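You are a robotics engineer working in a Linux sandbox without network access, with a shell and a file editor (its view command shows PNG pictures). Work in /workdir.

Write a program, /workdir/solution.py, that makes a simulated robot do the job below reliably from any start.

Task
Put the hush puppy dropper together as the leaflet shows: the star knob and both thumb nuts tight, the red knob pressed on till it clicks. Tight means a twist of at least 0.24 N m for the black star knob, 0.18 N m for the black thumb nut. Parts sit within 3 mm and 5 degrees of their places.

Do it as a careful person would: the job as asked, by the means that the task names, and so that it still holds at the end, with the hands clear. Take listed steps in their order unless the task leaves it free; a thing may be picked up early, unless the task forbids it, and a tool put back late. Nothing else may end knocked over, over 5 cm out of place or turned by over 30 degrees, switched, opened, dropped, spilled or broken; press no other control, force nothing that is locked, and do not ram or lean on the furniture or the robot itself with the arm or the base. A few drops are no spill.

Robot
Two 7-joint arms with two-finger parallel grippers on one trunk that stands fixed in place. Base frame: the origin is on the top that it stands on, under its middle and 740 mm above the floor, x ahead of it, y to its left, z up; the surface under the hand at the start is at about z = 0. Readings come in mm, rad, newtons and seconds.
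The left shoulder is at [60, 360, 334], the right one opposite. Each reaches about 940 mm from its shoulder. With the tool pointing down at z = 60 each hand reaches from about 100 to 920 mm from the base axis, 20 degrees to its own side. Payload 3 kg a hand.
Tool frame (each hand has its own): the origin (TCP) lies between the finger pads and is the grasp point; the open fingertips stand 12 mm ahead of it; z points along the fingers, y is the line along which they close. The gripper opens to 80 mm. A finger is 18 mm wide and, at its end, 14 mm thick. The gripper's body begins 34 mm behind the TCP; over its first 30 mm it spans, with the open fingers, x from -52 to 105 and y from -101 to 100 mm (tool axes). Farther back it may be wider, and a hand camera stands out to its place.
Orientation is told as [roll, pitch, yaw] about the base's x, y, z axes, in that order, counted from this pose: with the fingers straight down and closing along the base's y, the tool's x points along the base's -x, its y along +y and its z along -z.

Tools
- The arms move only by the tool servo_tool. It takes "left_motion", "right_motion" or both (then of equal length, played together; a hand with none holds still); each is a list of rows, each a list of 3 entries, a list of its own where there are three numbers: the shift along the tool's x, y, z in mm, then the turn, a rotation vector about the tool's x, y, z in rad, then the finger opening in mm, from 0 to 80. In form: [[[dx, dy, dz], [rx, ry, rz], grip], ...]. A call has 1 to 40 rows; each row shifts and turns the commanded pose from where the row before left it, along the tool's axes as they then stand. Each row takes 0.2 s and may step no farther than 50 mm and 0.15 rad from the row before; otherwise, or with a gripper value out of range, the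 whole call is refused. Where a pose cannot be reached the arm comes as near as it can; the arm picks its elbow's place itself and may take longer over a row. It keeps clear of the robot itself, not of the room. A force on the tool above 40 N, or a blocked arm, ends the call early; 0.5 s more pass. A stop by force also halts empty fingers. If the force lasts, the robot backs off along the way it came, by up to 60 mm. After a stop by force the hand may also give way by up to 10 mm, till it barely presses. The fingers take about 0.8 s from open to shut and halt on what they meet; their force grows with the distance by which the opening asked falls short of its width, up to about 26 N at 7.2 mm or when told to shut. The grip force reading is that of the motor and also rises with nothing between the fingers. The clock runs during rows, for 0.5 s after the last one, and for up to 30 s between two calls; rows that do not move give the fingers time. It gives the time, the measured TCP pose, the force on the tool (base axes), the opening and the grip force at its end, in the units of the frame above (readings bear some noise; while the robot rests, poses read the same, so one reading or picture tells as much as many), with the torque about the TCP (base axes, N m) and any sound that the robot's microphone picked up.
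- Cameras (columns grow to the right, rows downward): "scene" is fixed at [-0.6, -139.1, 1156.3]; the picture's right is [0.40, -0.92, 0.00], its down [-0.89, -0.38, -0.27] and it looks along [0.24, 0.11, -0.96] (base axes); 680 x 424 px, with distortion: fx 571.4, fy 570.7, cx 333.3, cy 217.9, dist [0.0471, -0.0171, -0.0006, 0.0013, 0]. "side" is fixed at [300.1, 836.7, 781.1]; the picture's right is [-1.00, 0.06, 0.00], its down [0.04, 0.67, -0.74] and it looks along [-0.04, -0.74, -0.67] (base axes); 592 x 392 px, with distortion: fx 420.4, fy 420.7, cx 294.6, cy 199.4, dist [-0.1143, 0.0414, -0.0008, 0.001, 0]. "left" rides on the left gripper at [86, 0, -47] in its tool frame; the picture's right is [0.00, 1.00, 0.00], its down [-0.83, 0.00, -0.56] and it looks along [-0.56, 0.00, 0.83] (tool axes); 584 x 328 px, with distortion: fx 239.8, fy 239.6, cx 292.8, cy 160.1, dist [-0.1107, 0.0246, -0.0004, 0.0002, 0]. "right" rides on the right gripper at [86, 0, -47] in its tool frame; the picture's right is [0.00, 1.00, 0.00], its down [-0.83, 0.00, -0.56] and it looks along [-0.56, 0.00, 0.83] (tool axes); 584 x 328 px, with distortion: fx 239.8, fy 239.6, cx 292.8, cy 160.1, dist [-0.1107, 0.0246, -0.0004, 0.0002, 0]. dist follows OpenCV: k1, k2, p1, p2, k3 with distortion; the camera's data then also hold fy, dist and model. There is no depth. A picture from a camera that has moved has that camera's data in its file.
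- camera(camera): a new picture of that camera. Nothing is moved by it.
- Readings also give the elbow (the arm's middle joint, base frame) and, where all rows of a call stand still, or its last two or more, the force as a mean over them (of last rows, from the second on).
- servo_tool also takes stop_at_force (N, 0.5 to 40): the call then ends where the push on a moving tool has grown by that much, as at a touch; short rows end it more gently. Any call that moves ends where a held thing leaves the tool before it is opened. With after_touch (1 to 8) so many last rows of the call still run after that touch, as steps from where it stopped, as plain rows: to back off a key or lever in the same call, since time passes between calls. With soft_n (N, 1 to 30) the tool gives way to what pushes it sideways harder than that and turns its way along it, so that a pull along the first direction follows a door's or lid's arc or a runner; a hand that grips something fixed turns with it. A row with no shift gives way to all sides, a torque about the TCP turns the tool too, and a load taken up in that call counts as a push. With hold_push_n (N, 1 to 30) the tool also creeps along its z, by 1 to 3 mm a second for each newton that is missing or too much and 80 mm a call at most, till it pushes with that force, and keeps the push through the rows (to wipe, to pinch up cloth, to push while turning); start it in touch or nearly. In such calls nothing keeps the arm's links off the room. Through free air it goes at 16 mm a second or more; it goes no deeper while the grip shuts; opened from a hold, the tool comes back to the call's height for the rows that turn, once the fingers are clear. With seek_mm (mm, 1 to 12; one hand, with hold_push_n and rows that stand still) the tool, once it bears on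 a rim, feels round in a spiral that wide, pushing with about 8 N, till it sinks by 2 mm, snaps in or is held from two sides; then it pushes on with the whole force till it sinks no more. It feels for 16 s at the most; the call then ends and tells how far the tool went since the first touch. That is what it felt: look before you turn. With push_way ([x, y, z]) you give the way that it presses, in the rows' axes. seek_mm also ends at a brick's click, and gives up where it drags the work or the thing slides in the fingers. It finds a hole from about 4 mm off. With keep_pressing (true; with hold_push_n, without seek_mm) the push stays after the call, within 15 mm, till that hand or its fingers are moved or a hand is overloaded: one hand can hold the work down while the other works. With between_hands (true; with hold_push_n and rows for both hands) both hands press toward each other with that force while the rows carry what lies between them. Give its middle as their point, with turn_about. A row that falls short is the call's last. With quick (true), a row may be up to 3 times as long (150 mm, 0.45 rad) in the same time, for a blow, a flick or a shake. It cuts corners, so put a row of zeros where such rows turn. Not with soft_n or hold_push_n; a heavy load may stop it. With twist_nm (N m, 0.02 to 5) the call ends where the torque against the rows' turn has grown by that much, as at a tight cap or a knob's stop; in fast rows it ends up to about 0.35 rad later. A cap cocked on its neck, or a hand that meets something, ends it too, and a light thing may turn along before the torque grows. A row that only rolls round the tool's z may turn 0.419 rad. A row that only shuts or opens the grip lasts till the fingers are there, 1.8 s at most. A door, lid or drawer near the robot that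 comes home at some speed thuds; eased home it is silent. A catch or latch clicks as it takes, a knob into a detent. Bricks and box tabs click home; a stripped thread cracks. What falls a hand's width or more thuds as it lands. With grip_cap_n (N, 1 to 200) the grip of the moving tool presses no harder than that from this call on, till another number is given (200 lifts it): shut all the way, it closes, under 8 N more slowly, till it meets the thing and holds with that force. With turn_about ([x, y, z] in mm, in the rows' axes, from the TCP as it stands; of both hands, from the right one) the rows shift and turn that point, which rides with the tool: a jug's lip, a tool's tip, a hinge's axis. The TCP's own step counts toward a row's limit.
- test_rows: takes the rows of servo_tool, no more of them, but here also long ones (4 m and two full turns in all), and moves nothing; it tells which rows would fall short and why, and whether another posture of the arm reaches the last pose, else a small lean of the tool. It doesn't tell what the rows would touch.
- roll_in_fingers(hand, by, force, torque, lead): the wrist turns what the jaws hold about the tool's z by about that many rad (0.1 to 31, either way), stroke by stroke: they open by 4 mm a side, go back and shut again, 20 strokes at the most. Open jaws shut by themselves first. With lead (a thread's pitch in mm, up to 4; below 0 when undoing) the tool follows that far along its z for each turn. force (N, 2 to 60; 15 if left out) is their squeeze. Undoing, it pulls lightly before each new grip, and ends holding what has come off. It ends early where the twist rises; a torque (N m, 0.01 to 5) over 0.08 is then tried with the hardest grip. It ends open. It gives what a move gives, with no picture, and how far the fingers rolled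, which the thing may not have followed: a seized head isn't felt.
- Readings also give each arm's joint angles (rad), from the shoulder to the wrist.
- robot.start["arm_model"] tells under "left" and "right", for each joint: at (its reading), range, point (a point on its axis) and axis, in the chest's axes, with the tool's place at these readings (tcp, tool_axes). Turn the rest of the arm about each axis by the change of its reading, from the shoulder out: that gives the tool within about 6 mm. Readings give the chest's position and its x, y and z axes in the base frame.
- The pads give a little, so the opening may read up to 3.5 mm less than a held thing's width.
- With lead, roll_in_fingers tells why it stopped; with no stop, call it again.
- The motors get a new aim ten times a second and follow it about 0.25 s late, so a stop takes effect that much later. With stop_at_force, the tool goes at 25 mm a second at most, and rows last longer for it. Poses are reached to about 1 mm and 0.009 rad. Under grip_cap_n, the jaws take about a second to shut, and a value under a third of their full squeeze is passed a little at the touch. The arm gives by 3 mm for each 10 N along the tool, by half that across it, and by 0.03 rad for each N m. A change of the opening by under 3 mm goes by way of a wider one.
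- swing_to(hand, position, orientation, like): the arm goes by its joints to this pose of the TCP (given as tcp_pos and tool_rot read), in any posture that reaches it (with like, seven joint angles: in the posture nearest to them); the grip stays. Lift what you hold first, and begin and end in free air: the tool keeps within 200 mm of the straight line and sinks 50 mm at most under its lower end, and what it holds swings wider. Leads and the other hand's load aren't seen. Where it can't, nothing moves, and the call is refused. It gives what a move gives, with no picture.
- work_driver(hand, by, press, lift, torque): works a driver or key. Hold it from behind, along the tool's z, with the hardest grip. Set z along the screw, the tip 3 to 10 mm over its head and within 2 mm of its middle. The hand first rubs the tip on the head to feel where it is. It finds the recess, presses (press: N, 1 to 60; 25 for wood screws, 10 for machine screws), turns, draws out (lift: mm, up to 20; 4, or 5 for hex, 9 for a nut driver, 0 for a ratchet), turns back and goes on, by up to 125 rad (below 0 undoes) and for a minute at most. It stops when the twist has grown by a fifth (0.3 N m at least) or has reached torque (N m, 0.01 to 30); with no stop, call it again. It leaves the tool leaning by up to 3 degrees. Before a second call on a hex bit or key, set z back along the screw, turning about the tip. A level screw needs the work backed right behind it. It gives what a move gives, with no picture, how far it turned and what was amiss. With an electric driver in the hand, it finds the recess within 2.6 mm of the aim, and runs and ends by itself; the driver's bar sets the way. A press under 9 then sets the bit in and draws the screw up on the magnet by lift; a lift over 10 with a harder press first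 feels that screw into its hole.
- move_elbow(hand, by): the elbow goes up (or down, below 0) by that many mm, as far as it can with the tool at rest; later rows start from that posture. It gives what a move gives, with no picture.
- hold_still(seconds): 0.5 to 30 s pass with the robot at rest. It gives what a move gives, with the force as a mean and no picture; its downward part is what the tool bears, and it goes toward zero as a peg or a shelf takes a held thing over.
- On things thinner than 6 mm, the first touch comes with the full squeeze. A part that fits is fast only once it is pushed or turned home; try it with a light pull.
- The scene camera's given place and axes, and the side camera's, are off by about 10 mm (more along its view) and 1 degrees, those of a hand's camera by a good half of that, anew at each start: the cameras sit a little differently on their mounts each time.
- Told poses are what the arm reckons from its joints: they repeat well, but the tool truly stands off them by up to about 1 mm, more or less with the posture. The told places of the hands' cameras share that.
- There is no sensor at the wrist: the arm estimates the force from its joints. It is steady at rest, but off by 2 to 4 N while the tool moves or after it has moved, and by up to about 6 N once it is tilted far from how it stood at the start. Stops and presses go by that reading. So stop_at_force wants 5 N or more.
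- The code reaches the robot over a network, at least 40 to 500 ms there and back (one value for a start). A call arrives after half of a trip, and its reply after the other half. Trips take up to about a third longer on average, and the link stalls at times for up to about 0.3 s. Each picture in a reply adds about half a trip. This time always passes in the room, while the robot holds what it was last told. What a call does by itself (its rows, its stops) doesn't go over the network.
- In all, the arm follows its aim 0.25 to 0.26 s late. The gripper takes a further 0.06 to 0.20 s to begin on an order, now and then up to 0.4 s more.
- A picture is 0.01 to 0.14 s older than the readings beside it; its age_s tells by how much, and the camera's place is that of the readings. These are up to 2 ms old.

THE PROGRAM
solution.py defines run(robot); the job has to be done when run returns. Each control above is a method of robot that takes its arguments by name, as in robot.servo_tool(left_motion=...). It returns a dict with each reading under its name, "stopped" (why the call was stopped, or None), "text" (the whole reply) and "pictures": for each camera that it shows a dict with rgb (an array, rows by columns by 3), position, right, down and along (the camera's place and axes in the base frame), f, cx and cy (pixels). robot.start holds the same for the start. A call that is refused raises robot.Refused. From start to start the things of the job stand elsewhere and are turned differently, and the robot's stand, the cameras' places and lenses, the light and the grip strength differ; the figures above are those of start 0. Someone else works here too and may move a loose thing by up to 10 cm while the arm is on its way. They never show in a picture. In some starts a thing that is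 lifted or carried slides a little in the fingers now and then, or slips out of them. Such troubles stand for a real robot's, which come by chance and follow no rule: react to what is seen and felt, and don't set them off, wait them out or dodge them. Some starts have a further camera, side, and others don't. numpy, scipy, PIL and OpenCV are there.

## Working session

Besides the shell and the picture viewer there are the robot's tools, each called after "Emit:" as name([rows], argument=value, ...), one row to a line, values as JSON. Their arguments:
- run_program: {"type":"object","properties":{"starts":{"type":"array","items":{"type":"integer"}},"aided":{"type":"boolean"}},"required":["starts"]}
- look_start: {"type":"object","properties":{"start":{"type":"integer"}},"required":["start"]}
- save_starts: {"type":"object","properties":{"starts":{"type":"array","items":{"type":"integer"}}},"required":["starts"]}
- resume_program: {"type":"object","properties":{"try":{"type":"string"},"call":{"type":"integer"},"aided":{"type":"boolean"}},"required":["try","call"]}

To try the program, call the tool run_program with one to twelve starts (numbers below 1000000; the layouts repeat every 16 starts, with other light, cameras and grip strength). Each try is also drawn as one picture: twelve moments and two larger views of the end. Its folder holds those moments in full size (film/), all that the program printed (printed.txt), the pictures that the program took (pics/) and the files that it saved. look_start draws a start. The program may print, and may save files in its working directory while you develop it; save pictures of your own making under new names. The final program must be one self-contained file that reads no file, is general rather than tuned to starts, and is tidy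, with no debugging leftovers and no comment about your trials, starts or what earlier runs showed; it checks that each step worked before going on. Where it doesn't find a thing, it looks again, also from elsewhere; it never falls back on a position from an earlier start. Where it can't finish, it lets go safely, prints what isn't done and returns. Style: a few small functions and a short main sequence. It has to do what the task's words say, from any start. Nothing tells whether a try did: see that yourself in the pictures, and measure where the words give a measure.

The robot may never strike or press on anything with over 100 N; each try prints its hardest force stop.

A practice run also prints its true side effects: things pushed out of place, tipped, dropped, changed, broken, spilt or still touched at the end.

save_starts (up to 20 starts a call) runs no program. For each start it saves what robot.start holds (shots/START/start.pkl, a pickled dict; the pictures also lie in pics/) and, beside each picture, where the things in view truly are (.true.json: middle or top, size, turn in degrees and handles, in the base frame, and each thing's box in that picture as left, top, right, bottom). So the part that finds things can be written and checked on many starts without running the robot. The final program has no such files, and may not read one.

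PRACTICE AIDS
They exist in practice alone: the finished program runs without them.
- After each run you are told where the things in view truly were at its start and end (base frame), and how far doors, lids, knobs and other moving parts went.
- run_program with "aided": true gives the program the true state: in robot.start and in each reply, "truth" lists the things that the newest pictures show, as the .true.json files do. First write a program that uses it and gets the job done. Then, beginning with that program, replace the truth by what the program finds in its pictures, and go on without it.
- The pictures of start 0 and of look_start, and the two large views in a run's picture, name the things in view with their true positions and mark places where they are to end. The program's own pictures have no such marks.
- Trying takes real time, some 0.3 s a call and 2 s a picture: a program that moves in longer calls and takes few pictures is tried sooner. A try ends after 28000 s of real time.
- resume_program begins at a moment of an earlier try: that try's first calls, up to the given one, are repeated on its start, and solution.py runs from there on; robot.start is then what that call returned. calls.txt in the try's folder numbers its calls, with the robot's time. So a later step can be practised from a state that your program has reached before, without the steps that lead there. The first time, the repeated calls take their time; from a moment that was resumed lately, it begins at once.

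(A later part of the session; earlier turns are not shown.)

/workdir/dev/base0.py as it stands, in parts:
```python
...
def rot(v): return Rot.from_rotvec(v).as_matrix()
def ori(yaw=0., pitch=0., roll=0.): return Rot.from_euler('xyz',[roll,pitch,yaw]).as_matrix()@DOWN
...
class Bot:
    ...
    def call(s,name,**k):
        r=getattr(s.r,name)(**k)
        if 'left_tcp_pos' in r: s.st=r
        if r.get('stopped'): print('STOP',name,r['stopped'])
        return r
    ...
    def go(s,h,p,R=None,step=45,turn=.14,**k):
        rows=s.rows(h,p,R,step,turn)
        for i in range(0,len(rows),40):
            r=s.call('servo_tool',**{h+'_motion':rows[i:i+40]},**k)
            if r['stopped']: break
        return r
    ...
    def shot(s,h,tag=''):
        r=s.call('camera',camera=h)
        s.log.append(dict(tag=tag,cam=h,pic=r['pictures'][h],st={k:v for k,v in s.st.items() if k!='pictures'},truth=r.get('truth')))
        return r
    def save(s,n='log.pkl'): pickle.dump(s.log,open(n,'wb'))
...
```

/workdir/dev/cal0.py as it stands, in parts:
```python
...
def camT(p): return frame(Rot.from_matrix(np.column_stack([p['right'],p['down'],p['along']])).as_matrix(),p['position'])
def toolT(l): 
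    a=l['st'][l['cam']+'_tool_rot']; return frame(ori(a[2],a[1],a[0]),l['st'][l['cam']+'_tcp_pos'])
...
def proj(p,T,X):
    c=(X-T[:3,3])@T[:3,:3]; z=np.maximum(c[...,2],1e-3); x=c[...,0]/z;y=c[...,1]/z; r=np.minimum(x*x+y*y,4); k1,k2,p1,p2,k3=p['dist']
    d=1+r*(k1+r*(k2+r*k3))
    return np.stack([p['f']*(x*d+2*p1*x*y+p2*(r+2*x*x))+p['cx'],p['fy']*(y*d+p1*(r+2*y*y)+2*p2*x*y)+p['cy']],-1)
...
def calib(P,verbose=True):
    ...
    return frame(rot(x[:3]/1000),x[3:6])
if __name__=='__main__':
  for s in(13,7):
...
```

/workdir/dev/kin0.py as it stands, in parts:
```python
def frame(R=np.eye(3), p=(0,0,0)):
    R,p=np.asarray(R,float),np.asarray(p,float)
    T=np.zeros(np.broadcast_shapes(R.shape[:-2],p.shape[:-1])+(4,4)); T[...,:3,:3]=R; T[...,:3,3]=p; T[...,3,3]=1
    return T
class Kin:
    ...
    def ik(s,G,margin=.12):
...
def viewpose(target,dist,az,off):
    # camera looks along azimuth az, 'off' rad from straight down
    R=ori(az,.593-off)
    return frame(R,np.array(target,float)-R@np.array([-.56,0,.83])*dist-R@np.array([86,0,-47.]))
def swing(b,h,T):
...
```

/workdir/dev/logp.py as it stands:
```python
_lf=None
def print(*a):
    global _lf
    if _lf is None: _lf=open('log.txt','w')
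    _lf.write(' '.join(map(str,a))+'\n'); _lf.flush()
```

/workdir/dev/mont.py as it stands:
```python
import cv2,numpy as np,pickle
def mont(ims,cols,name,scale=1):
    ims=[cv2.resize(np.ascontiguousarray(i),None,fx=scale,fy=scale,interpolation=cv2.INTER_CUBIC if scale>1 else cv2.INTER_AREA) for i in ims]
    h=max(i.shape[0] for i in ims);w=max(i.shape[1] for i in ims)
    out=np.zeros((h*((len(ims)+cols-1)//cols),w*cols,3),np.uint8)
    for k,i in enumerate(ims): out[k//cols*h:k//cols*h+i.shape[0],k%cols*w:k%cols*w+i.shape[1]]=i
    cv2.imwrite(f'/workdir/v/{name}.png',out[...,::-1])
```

View /workdir/v/a.png

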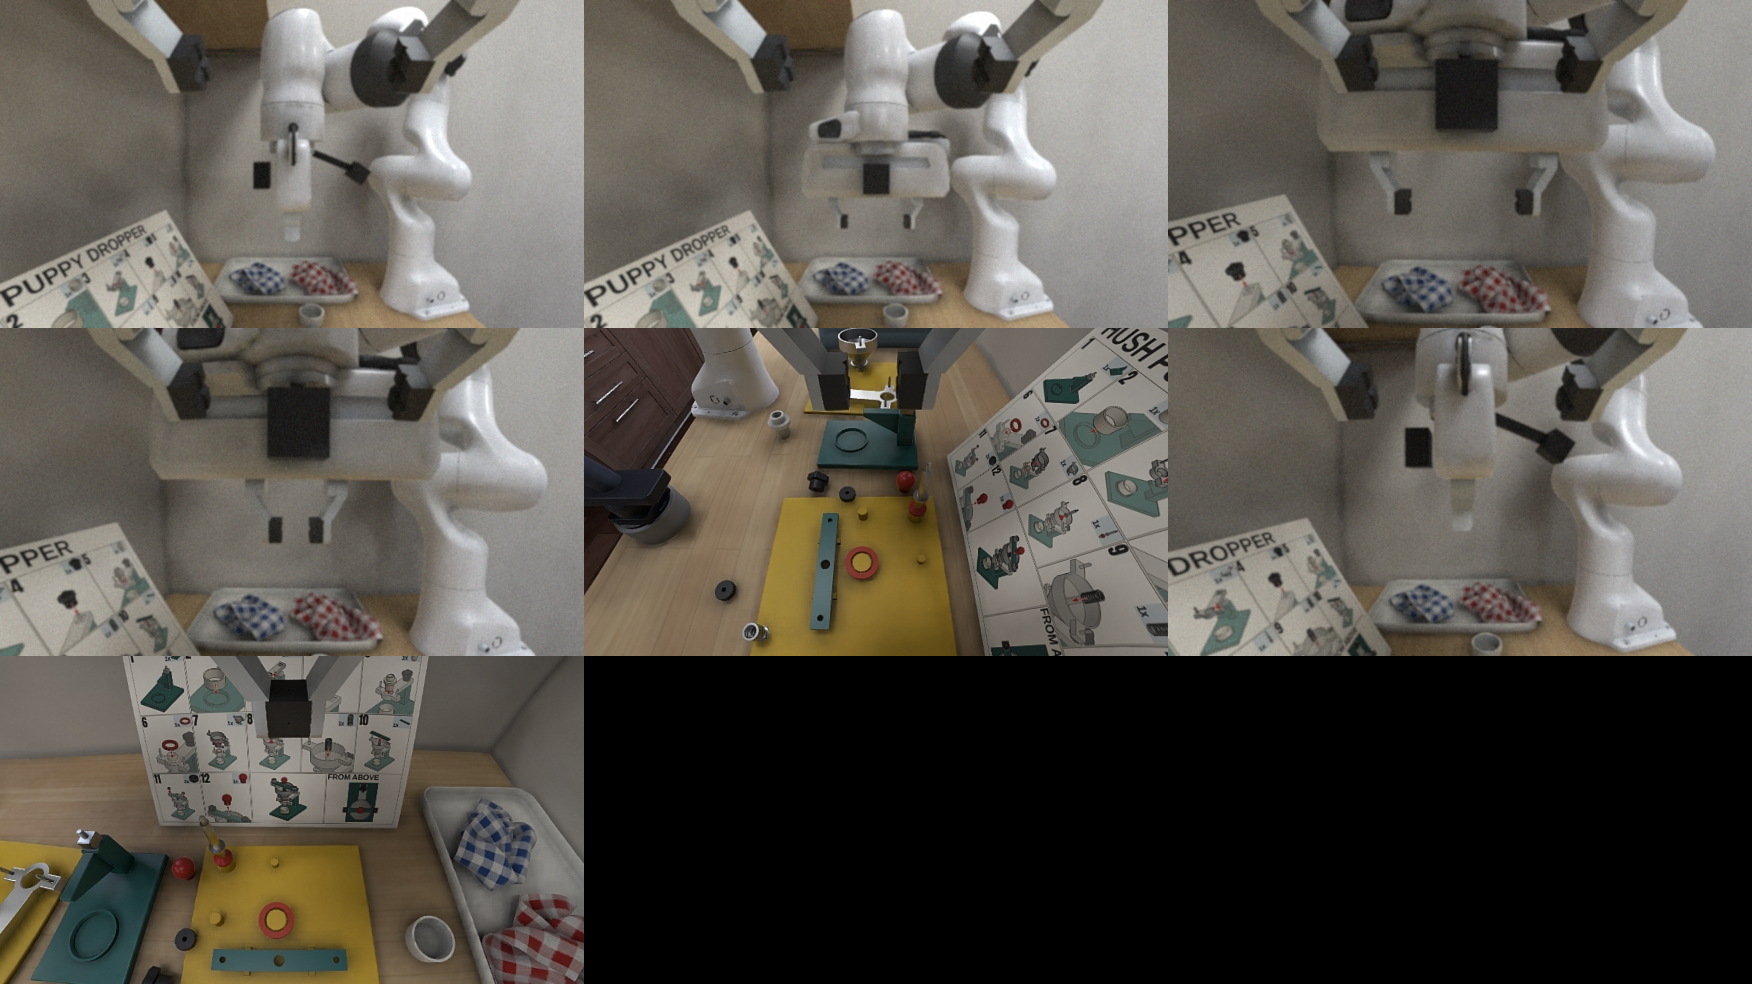

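```bash
cd /workdir
cat > dev/e4.py <<'E'
BOX=np.array([[-32,32,-103,103,-110,-34],[0,105,-22,22,-95,-34],[-52,0,-18,18,-80,-34],[-10,10,38,66,-38,12],[-10,10,-66,-38,-38,12],[-70,70,-70,70,-290,-100]],float)
def clear(T,P):
    c=(P-T[:3,3])@T[:3,:3]
    d=np.maximum(BOX[:,None,0::2]-c,c-BOX[:,None,1::2]).max(-1).min()
    cz=T[2,3]+np.minimum(BOX[:,0::2]*T[2,:3],BOX[:,1::2]*T[2,:3]).sum(1).min()-8
    return min(d,cz)
def run(robot):
    np.set_printoptions(precision=2,suppress=True,linewidth=200)
    b=Bot(robot); b.kin={h:Kin(robot.start,h) for h in('left','right')}
    tr={t['name']:np.array(t['centre']) for t in robot.start['truth']}
    P=[]
    for t in robot.start['truth']:
        if 'size' not in t or 'board' in t['name']: continue
        s=np.array(t['size']); g=np.stack(np.meshgrid(*[np.linspace(-a/2,a/2,int(a/10)+2) for a in s]),-1).reshape(-1,3)
        if 'stand' in t['name']: g=g[(g[:,2]<-40)|((abs(g[:,0])<20)&(g[:,1]>-10))]
        if 'leaflet' in t['name']: g=g[g[:,2]/265<=g[:,1]/193+.03]
        P.append(g@rot([0,0,np.radians(t['yaw'])]).T+t['centre'])
    P=np.vstack(P)
    swing(b,'left',frame(ori(1.3),[150,720,380]))
    h='right'
    for y,x,az,off in((400,330,0,0),(200,330,0,0),(0,330,0,0),(0,200,-.9,0),(-100,200,-1.4,.3),(-200,350,-1.4,.3)):
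        if swing(b,h,viewpose([x,-y,0],400,-az,off)): b.call('hold_still',seconds=.5); b.shot(h,'survey')
    tr['peg']=tr['dropper stand']+[75,0,35]; tr['nut']=np.array([333,38,15.])
    for n,d0,offs in (('valve plunger',150,(1.45,1.2)),('red sealing ring',100,(1.2,.5)),('teal bridge',120,(.4,)),('black star knob',95,(1.1,1.1,.6)),('valve spring',90,(1.2,.6)),('white drip cup',100,(1.1,.6)),('red lift knob',100,(1.3,1.1)),('nut',100,(1.2,)),
            ('dropper stand',160,(1.4,1.2,.6,.1)),('peg',100,(1.45,1.2,.5)),('white nozzle',100,(1.35,1.2,.5)),('hopper arm',120,(1.2,1.1,.6,.3)),('batter hopper',150,(1.45,1.25,.9,.6))):
        used=[]
        for off in offs:
            done=False
            for dist in range(d0,d0+120,15):
                azs=[a for a in 1.57+np.array([0,1,-1,2,-2,3,-3,4,-4,5,-5,6,-6,7,-7,8])*.3927 if all(abs(a-u)>.7 for u in used)]
                Ts=np.array([viewpose(tr[n]+[0,0,8],dist,a,off) for a in azs]); q,ok=b.kin[h].ik(Ts)
                for a,T,o in zip(azs,Ts,ok):
                    if not o or min(clear(frame(p=[0,0,z])@T,P) for z in range(0,200,25))<10: continue
                    U=T.copy(); U[2,3]=280
                    if not swing(b,h,U): continue
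                    rows=b.rows(h,T[:3,3],T[:3,:3])
                    t=robot.test_rows(right_motion=rows)['text']
                    if 'every' not in t: print(t); continue
                    b.go(h,T[:3,3],T[:3,:3]); b.call('hold_still',seconds=.5); b.shot(h,n); b.go(h,U[:3,3]); used.append(a); done=True; break
                if done: break
            print(n,off,done,dist)
    b.save()
E
cat dev/logp.py dev/base0.py dev/kin0.py dev/e4.py > solution.py
```

```text
(no output)
```

Emit:
run_program(starts=[13], aided=true)

```text
start 13: the program ran to its end; ended at 253 s after 207 calls; force stops 0; side effects: none; picture: runs/006_start13/film.png
truly, at the start (base frame, mm): dropper stand middle [368.0, 169.0, 59.0], turned -93.0 degrees; white drip cup middle [330.0, -283.0, 13.0], turned -173.0 degrees; hopper arm middle [362.0, 319.0, 30.0], turned 81.0 degrees; white nozzle middle [184.0, 207.0, 28.0], turned -149.0 degrees; red sealing ring middle [360.0, -80.0, 19.0], turned -90.0 degrees; batter hopper middle [337.0, 503.0, 60.0], turned -82.0 degrees; valve plunger middle [445.0, 0.0, 72.0], turned -90.0 degrees; valve spring middle [231.0, -173.0, 24.0], turned 177.0 degrees; teal bridge middle [310.0, -85.0, 21.0], turned -90.0 degrees; black star knob middle [279.0, 65.0, 16.0], turned -54.0 degrees; black thumb nut middle [333.0, 38.0, 15.0], turned -15.0 degrees; black thumb nut middle [166.0, -120.0, 7.0], turned 109.0 degrees; red lift knob middle [432.0, 61.0, 19.0], turned -62.0 degrees; dropper leaflet middle [614.0, -77.0, 133.0], turned -91.0 degrees; yellow parts board middle [354.0, 393.0, 4.0], turned -95.0 degrees; yellow peg board middle [350.0, -85.0, 14.0], turned -90.0 degrees
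truly, at the end (base frame, mm): dropper stand middle [368.0, 169.0, 59.0], turned -93.0 degrees; white drip cup middle [330.0, -283.0, 13.0], turned -173.0 degrees; hopper arm middle [362.0, 319.0, 30.0], turned 81.0 degrees; white nozzle middle [184.0, 207.0, 28.0], turned -149.0 degrees; red sealing ring middle [360.0, -80.0, 19.0], turned -90.0 degrees; batter hopper middle [337.0, 503.0, 60.0], turned -82.0 degrees; valve plunger middle [445.0, 0.0, 72.0], turned -90.0 degrees; valve spring middle [231.0, -173.0, 24.0], turned 177.0 degrees; teal bridge middle [310.0, -85.0, 21.0], turned -90.0 degrees; black star knob middle [279.0, 65.0, 16.0], turned -54.0 degrees; black thumb nut middle [333.0, 38.0, 15.0], turned -15.0 degrees; black thumb nut middle [166.0, -120.0, 7.0], turned 109.0 degrees; red lift knob middle [432.0, 61.0, 19.0], turned -62.0 degrees; yellow parts board middle [354.0, 393.0, 4.0], turned -95.0 degrees; yellow t-shirt middle [311.0, 758.0, 41.0], its own corners (two of the hem, then the upper outer ends) [[231.0, 770.0, 6.0], [315.0, 785.0, 5.0], [332.0, 657.0, 5.0], [257.0, 834.0, 6.0]], the middle of its top edge [394.0, 689.0, 6.0], 16% lying open; blue laundry basket middle [400.0, 750.0, 35.0], turned -90.0 degrees
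```

```bash
cd /workdir; grep -v ^swing runs/006*/log.txt | cut -c1-200; cd dev; cat > t1.py <<'E'
from cal0 import *
L=pickle.load(open('../runs/006_start13/log.pkl','rb'))
P=[l['pic'] for l in L]
X=calib(P)
M=np.array([np.linalg.inv(toolT(l))@camT(l['pic']) for l in L]); print(M[:,:3,3].mean(0),M[:,:3,3].std(0),Rot.from_matrix(M[:,:3,:3]).as_rotvec().std(0)*1000)
M0=frame(Rot.from_matrix(M[:,:3,:3]).mean().as_matrix(),M[:,:3,3].mean(0)); print(M0*[1000,1000,1000,1])
P2=[]
for l in L:
    C=toolT(l)@M0; p=dict(l['pic']); p.update(position=C[:3,3],right=C[:3,0],down=C[:3,1],along=C[:3,2]); P2.append(p)
calib(P2)
pickle.dump(X,open('X6.pkl','wb'))
print([(i,l['tag']) for i,l in enumerate(L)])
mont([l['pic']['rgb'][::-1,::-1][50:300,150:430] for l in L if l['tag'] not in('survey','roll')],7,'b',1.)
E
python3 t1.py
```

```text
valve plunger 1.45 True 150
valve plunger 1.2 True 150
red sealing ring 1.2 True 100
red sealing ring 0.5 True 100
teal bridge 0.4 True 120
black star knob 1.1 True 95
black star knob 1.1 True 95
black star knob 0.6 True 95
valve spring 1.2 True 90
valve spring 0.6 False 195
white drip cup 1.1 True 100
white drip cup 0.6 False 205
red lift knob 1.3 True 190
red lift knob 1.1 True 205
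no ik [337.  36. 280.]
no ik [324.  42. 280.]
no ik [311.  47. 280.]
no ik [298.  53. 280.]
nut 1.2 True 160
dropper stand 1.4 True 160
dropper stand 1.2 True 160
dropper stand 0.6 True 160
dropper stand 0.1 True 160
peg 1.45 True 100
peg 1.2 True 100
peg 0.5 True 100
white nozzle 1.35 True 100
white nozzle 1.2 True 100
refused [153. 220. 280.] it found no way there; nothing moved
refused [215. 220. 280.] it found no way there; nothing moved
refused [151. 207. 280.] it found no way there; nothing moved
white nozzle 0.5 True 100
hopper arm 1.2 True 120
hopper arm 1.1 True 120
hopper arm 0.6 True 120
hopper arm 0.3 True 120
refused [298. 409. 280.] it found no way there; nothing moved
refused [243. 464. 280.] it found no way there; nothing moved
batter hopper 1.45 True 210
refused [268. 475. 280.] it found no way there; nothing moved
refused [274. 440. 280.] it found no way there; nothing moved
refused [255. 469. 280.] it found no way there; nothing moved
refused [264. 430. 280.] it found no way there; nothing moved
refused [242. 464. 280.] it found no way there; nothing moved
refused [254. 420. 280.] it found no way there; nothing moved
refused [229. 458. 280.] it found no way there; nothing moved
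refused [244. 410. 280.] it found no way there; nothing moved
refused [216. 453. 280.] it found no way there; nothing moved
refused [234. 400. 280.] it found no way there; nothing moved
refused [202. 447. 280.] it found no way there; nothing moved
batter hopper 1.25 False 255
no ik [297. 463. 280.]
refused [288. 455. 280.] it found no way there; nothing moved
refused [280. 446. 280.] it found no way there; nothing moved
refused [272. 438. 280.] it found no way there; nothing moved
refused [263. 430. 280.] it found no way there; nothing moved
batter hopper 0.9 False 255
batter hopper 0.6 False 255
1826 12731 0.57 [ 1.24  3.37  9.11 -0.68 -2.46 -4.26] [0.21 0.17 0.15 0.06 0.09 0.09]
   with f [ 0.97  3.28  9.26 -0.65 -2.67 -4.65 -2.45]
[ 85.2   -0.22 -46.77] [0.52 0.76 0.48] [0.76 1.43 0.76]
[[   1.14 -827.29 -561.78   85.2 ]
 [1000.      1.07    0.46   -0.22]
 [   0.22 -561.78  827.29  -46.77]
 [   0.      0.      0.      1.  ]]
1834 12731 0.57 [ 2.22  1.53  9.98 -0.01 -2.22 -5.36] [0.21 0.16 0.15 0.06 0.09 0.09]
   with f [ 2.    1.43 10.04  0.03 -2.36 -5.53 -1.27]
[(0, 'survey'), (1, 'survey'), (2, 'survey'), (3, 'survey'), (4, 'survey'), (5, 'survey'), (6, 'valve plunger'), (7, 'valve plunger'), (8, 'red sealing ring'), (9, 'red sealing ring'), (10, 'teal bridge'), (11, 'black star knob'), (12, 'black star knob'), (13, 'black star knob'), (14, 'valve spring'), (15, 'white drip cup'), (16, 'red lift knob'), (17, 'red lift knob'), (18, 'nut'), (19, 'dropper stand'), (20, 'dropper stand'), (21, 'dropper stand'), (22, 'dropper stand'), (23, 'peg'), (24, 'peg'), (25, 'peg'), (26, 'white nozzle'), (27, 'white nozzle'), (28, 'white nozzle'), (29, 'hopper arm'), (30, 'hopper arm'), (31, 'hopper arm'), (32, 'hopper arm'), (33, 'batter hopper')]
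```

View /workdir/v/b.png

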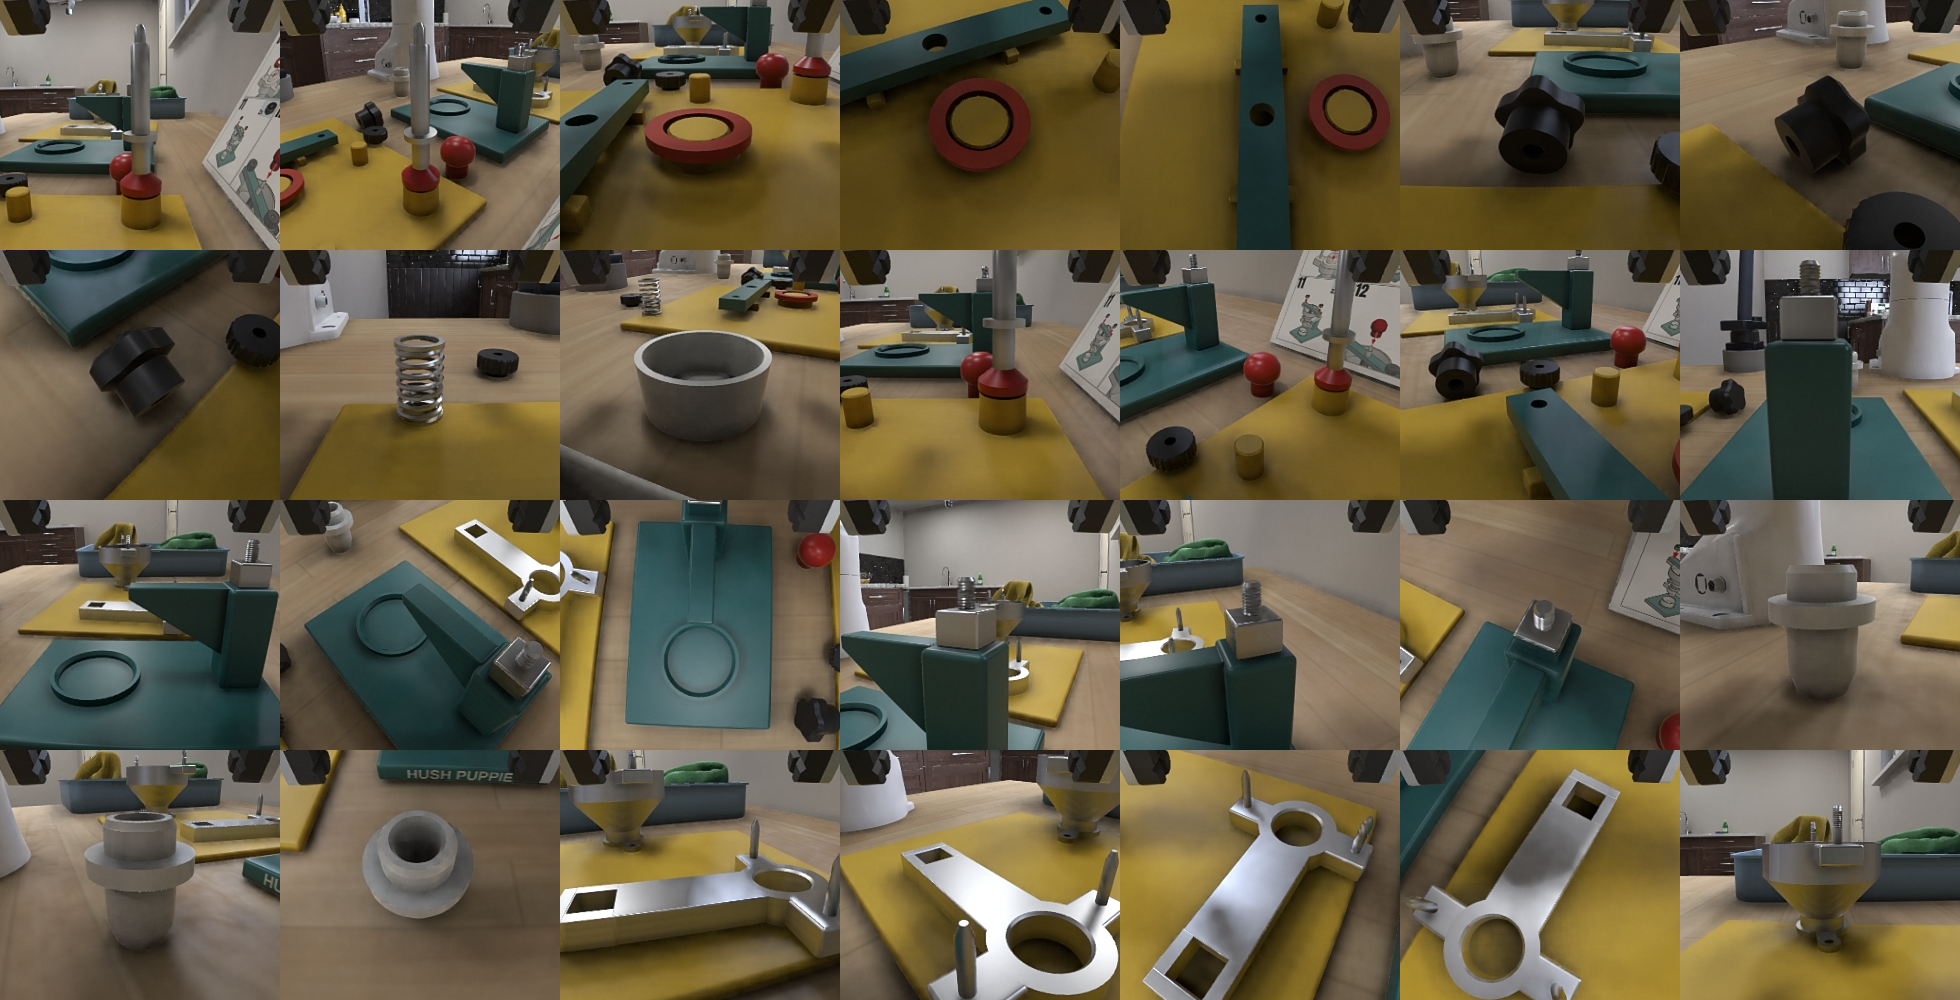

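```bash
cd /workdir/dev; cat > t2.py <<'E'
from cal0 import *
L=pickle.load(open('../runs/006_start13/log.pkl','rb')); X=frame(rot(np.array([1.8,3,9.1])/1000),[-.66,-2.47,-4.4])
def ortho(i,o,u,v,ur,vr,size=620):
    p=L[i]['pic']; C=camT(p)@X; o=np.array(o,float)
    if u is None: u=np.cross(o-C[:3,3],[0,0,1]); u/=np.linalg.norm(u)
    s=size/max(ur[1]-ur[0],vr[1]-vr[0])
    a,b=np.meshgrid(np.arange(ur[0],ur[1],1/s),np.arange(vr[1],vr[0],-1/s))
    uv=proj(p,C,o+a[...,None]*u+b[...,None]*np.array(v)).astype(np.float32)
    im=cv2.remap(p['rgb'],uv[...,0],uv[...,1],cv2.INTER_CUBIC); im=(255*(im/255.)**.7).astype(np.uint8); g=im.copy()
    for x in range(int(np.ceil(ur[0]/10))*10,ur[1],10):
        c=int(round((x-ur[0])*s)); cv2.line(g,(c,0),(c,9999),(0,255,255)); cv2.putText(im,str(x),(c-8,12),0,.38,(255,255,0))
    for y in range(int(np.ceil(vr[0]/10))*10,vr[1],10):
        c=int(round((vr[1]-y)*s)); cv2.line(g,(0,c),(9999,c),(0,255,255)); cv2.putText(im,str(y),(0,c+4),0,.38,(255,255,0))
    return cv2.addWeighted(im,.8,g,.2,0)
Z=[0,0,1]
def ax(d): return rot([0,0,np.radians(d)]).T
if __name__=='__main__':
  s=ax(-93);a=ax(81)
  mont([ortho(6,[445,0,8],None,Z,(-40,40),(-5,135)),ortho(26,[184,207,0],None,Z,(-35,35),(-8,62)),ortho(33,[337,503,8],None,Z,(-60,60),(-10,110)),
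  ortho(20,[368,169,0],s[1],Z,(-80,110),(-10,130)),ortho(22,[368,169,14],s[0],s[1],(-80,80),(-105,105)),ortho(32,[362,319,24],a[0],a[1],(-70,70),(-85,85))],3,'a')
E
python3 t2.py
```

```text
(no output)
```

View /workdir/v/a.png

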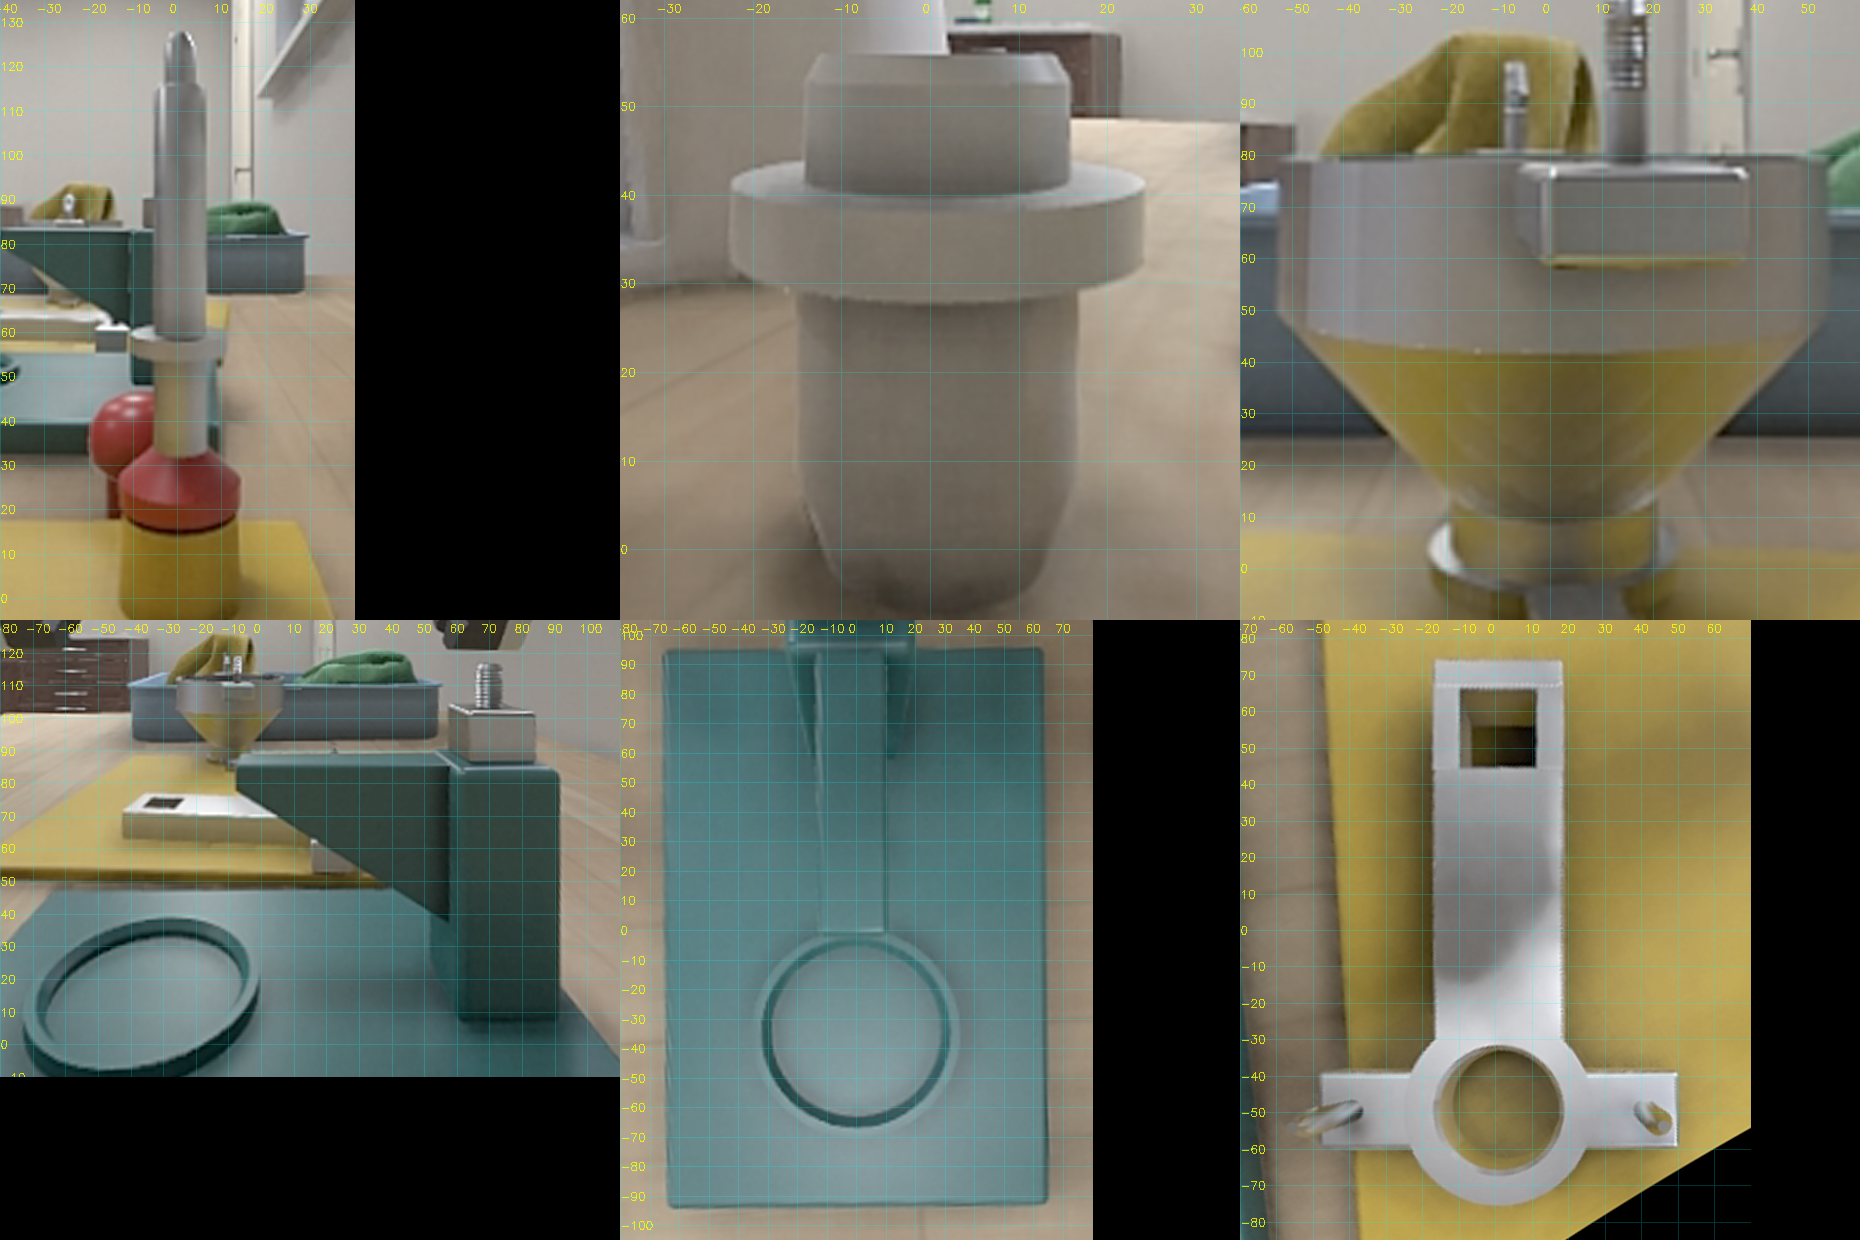

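```bash
cd /workdir/dev; cat > t3.py <<'E'
from t2 import *
s=ax(-93);a=ax(81);S=460
mont([ortho(14,[231,-173,8],None,Z,(-22,22),(-6,38),S),ortho(14,[166,-120,0],None,Z,(-20,20),(-10,30),S),ortho(15,[330,-283,0],None,Z,(-35,35),(-20,50),S),
ortho(17,[432,61,0],None,Z,(-25,25),(-8,42),S),ortho(9,[360,-80,21],[1,0,0],[0,1,0],(-70,30),(-30,70),S),ortho(10,[310,-85,26],[1,0,0],[0,1,0],(-20,80),(-15,85),S),
ortho(13,[279,65,16],[1,0,0],[0,1,0],(-28,28),(-28,28),S),ortho(19,[279,65,16],None,Z,(-25,25),(-25,25),S),
ortho(23,np.array([368,169,88])+70*s[1],None,Z,(-22,22),(-6,38),S),ortho(30,np.array([362,319,8])-50*a[1]+37*a[0],None,Z,(-25,25),(0,50),S),ortho(28,[184,207,56],[1,0,0],[0,1,0],(-25,25),(-25,25),S),ortho(12,[333,38,22],[1,0,0],[0,1,0],(-50,20),(-20,50),S)],4,'a')
E
python3 t3.py
```

```text
(no output)
```

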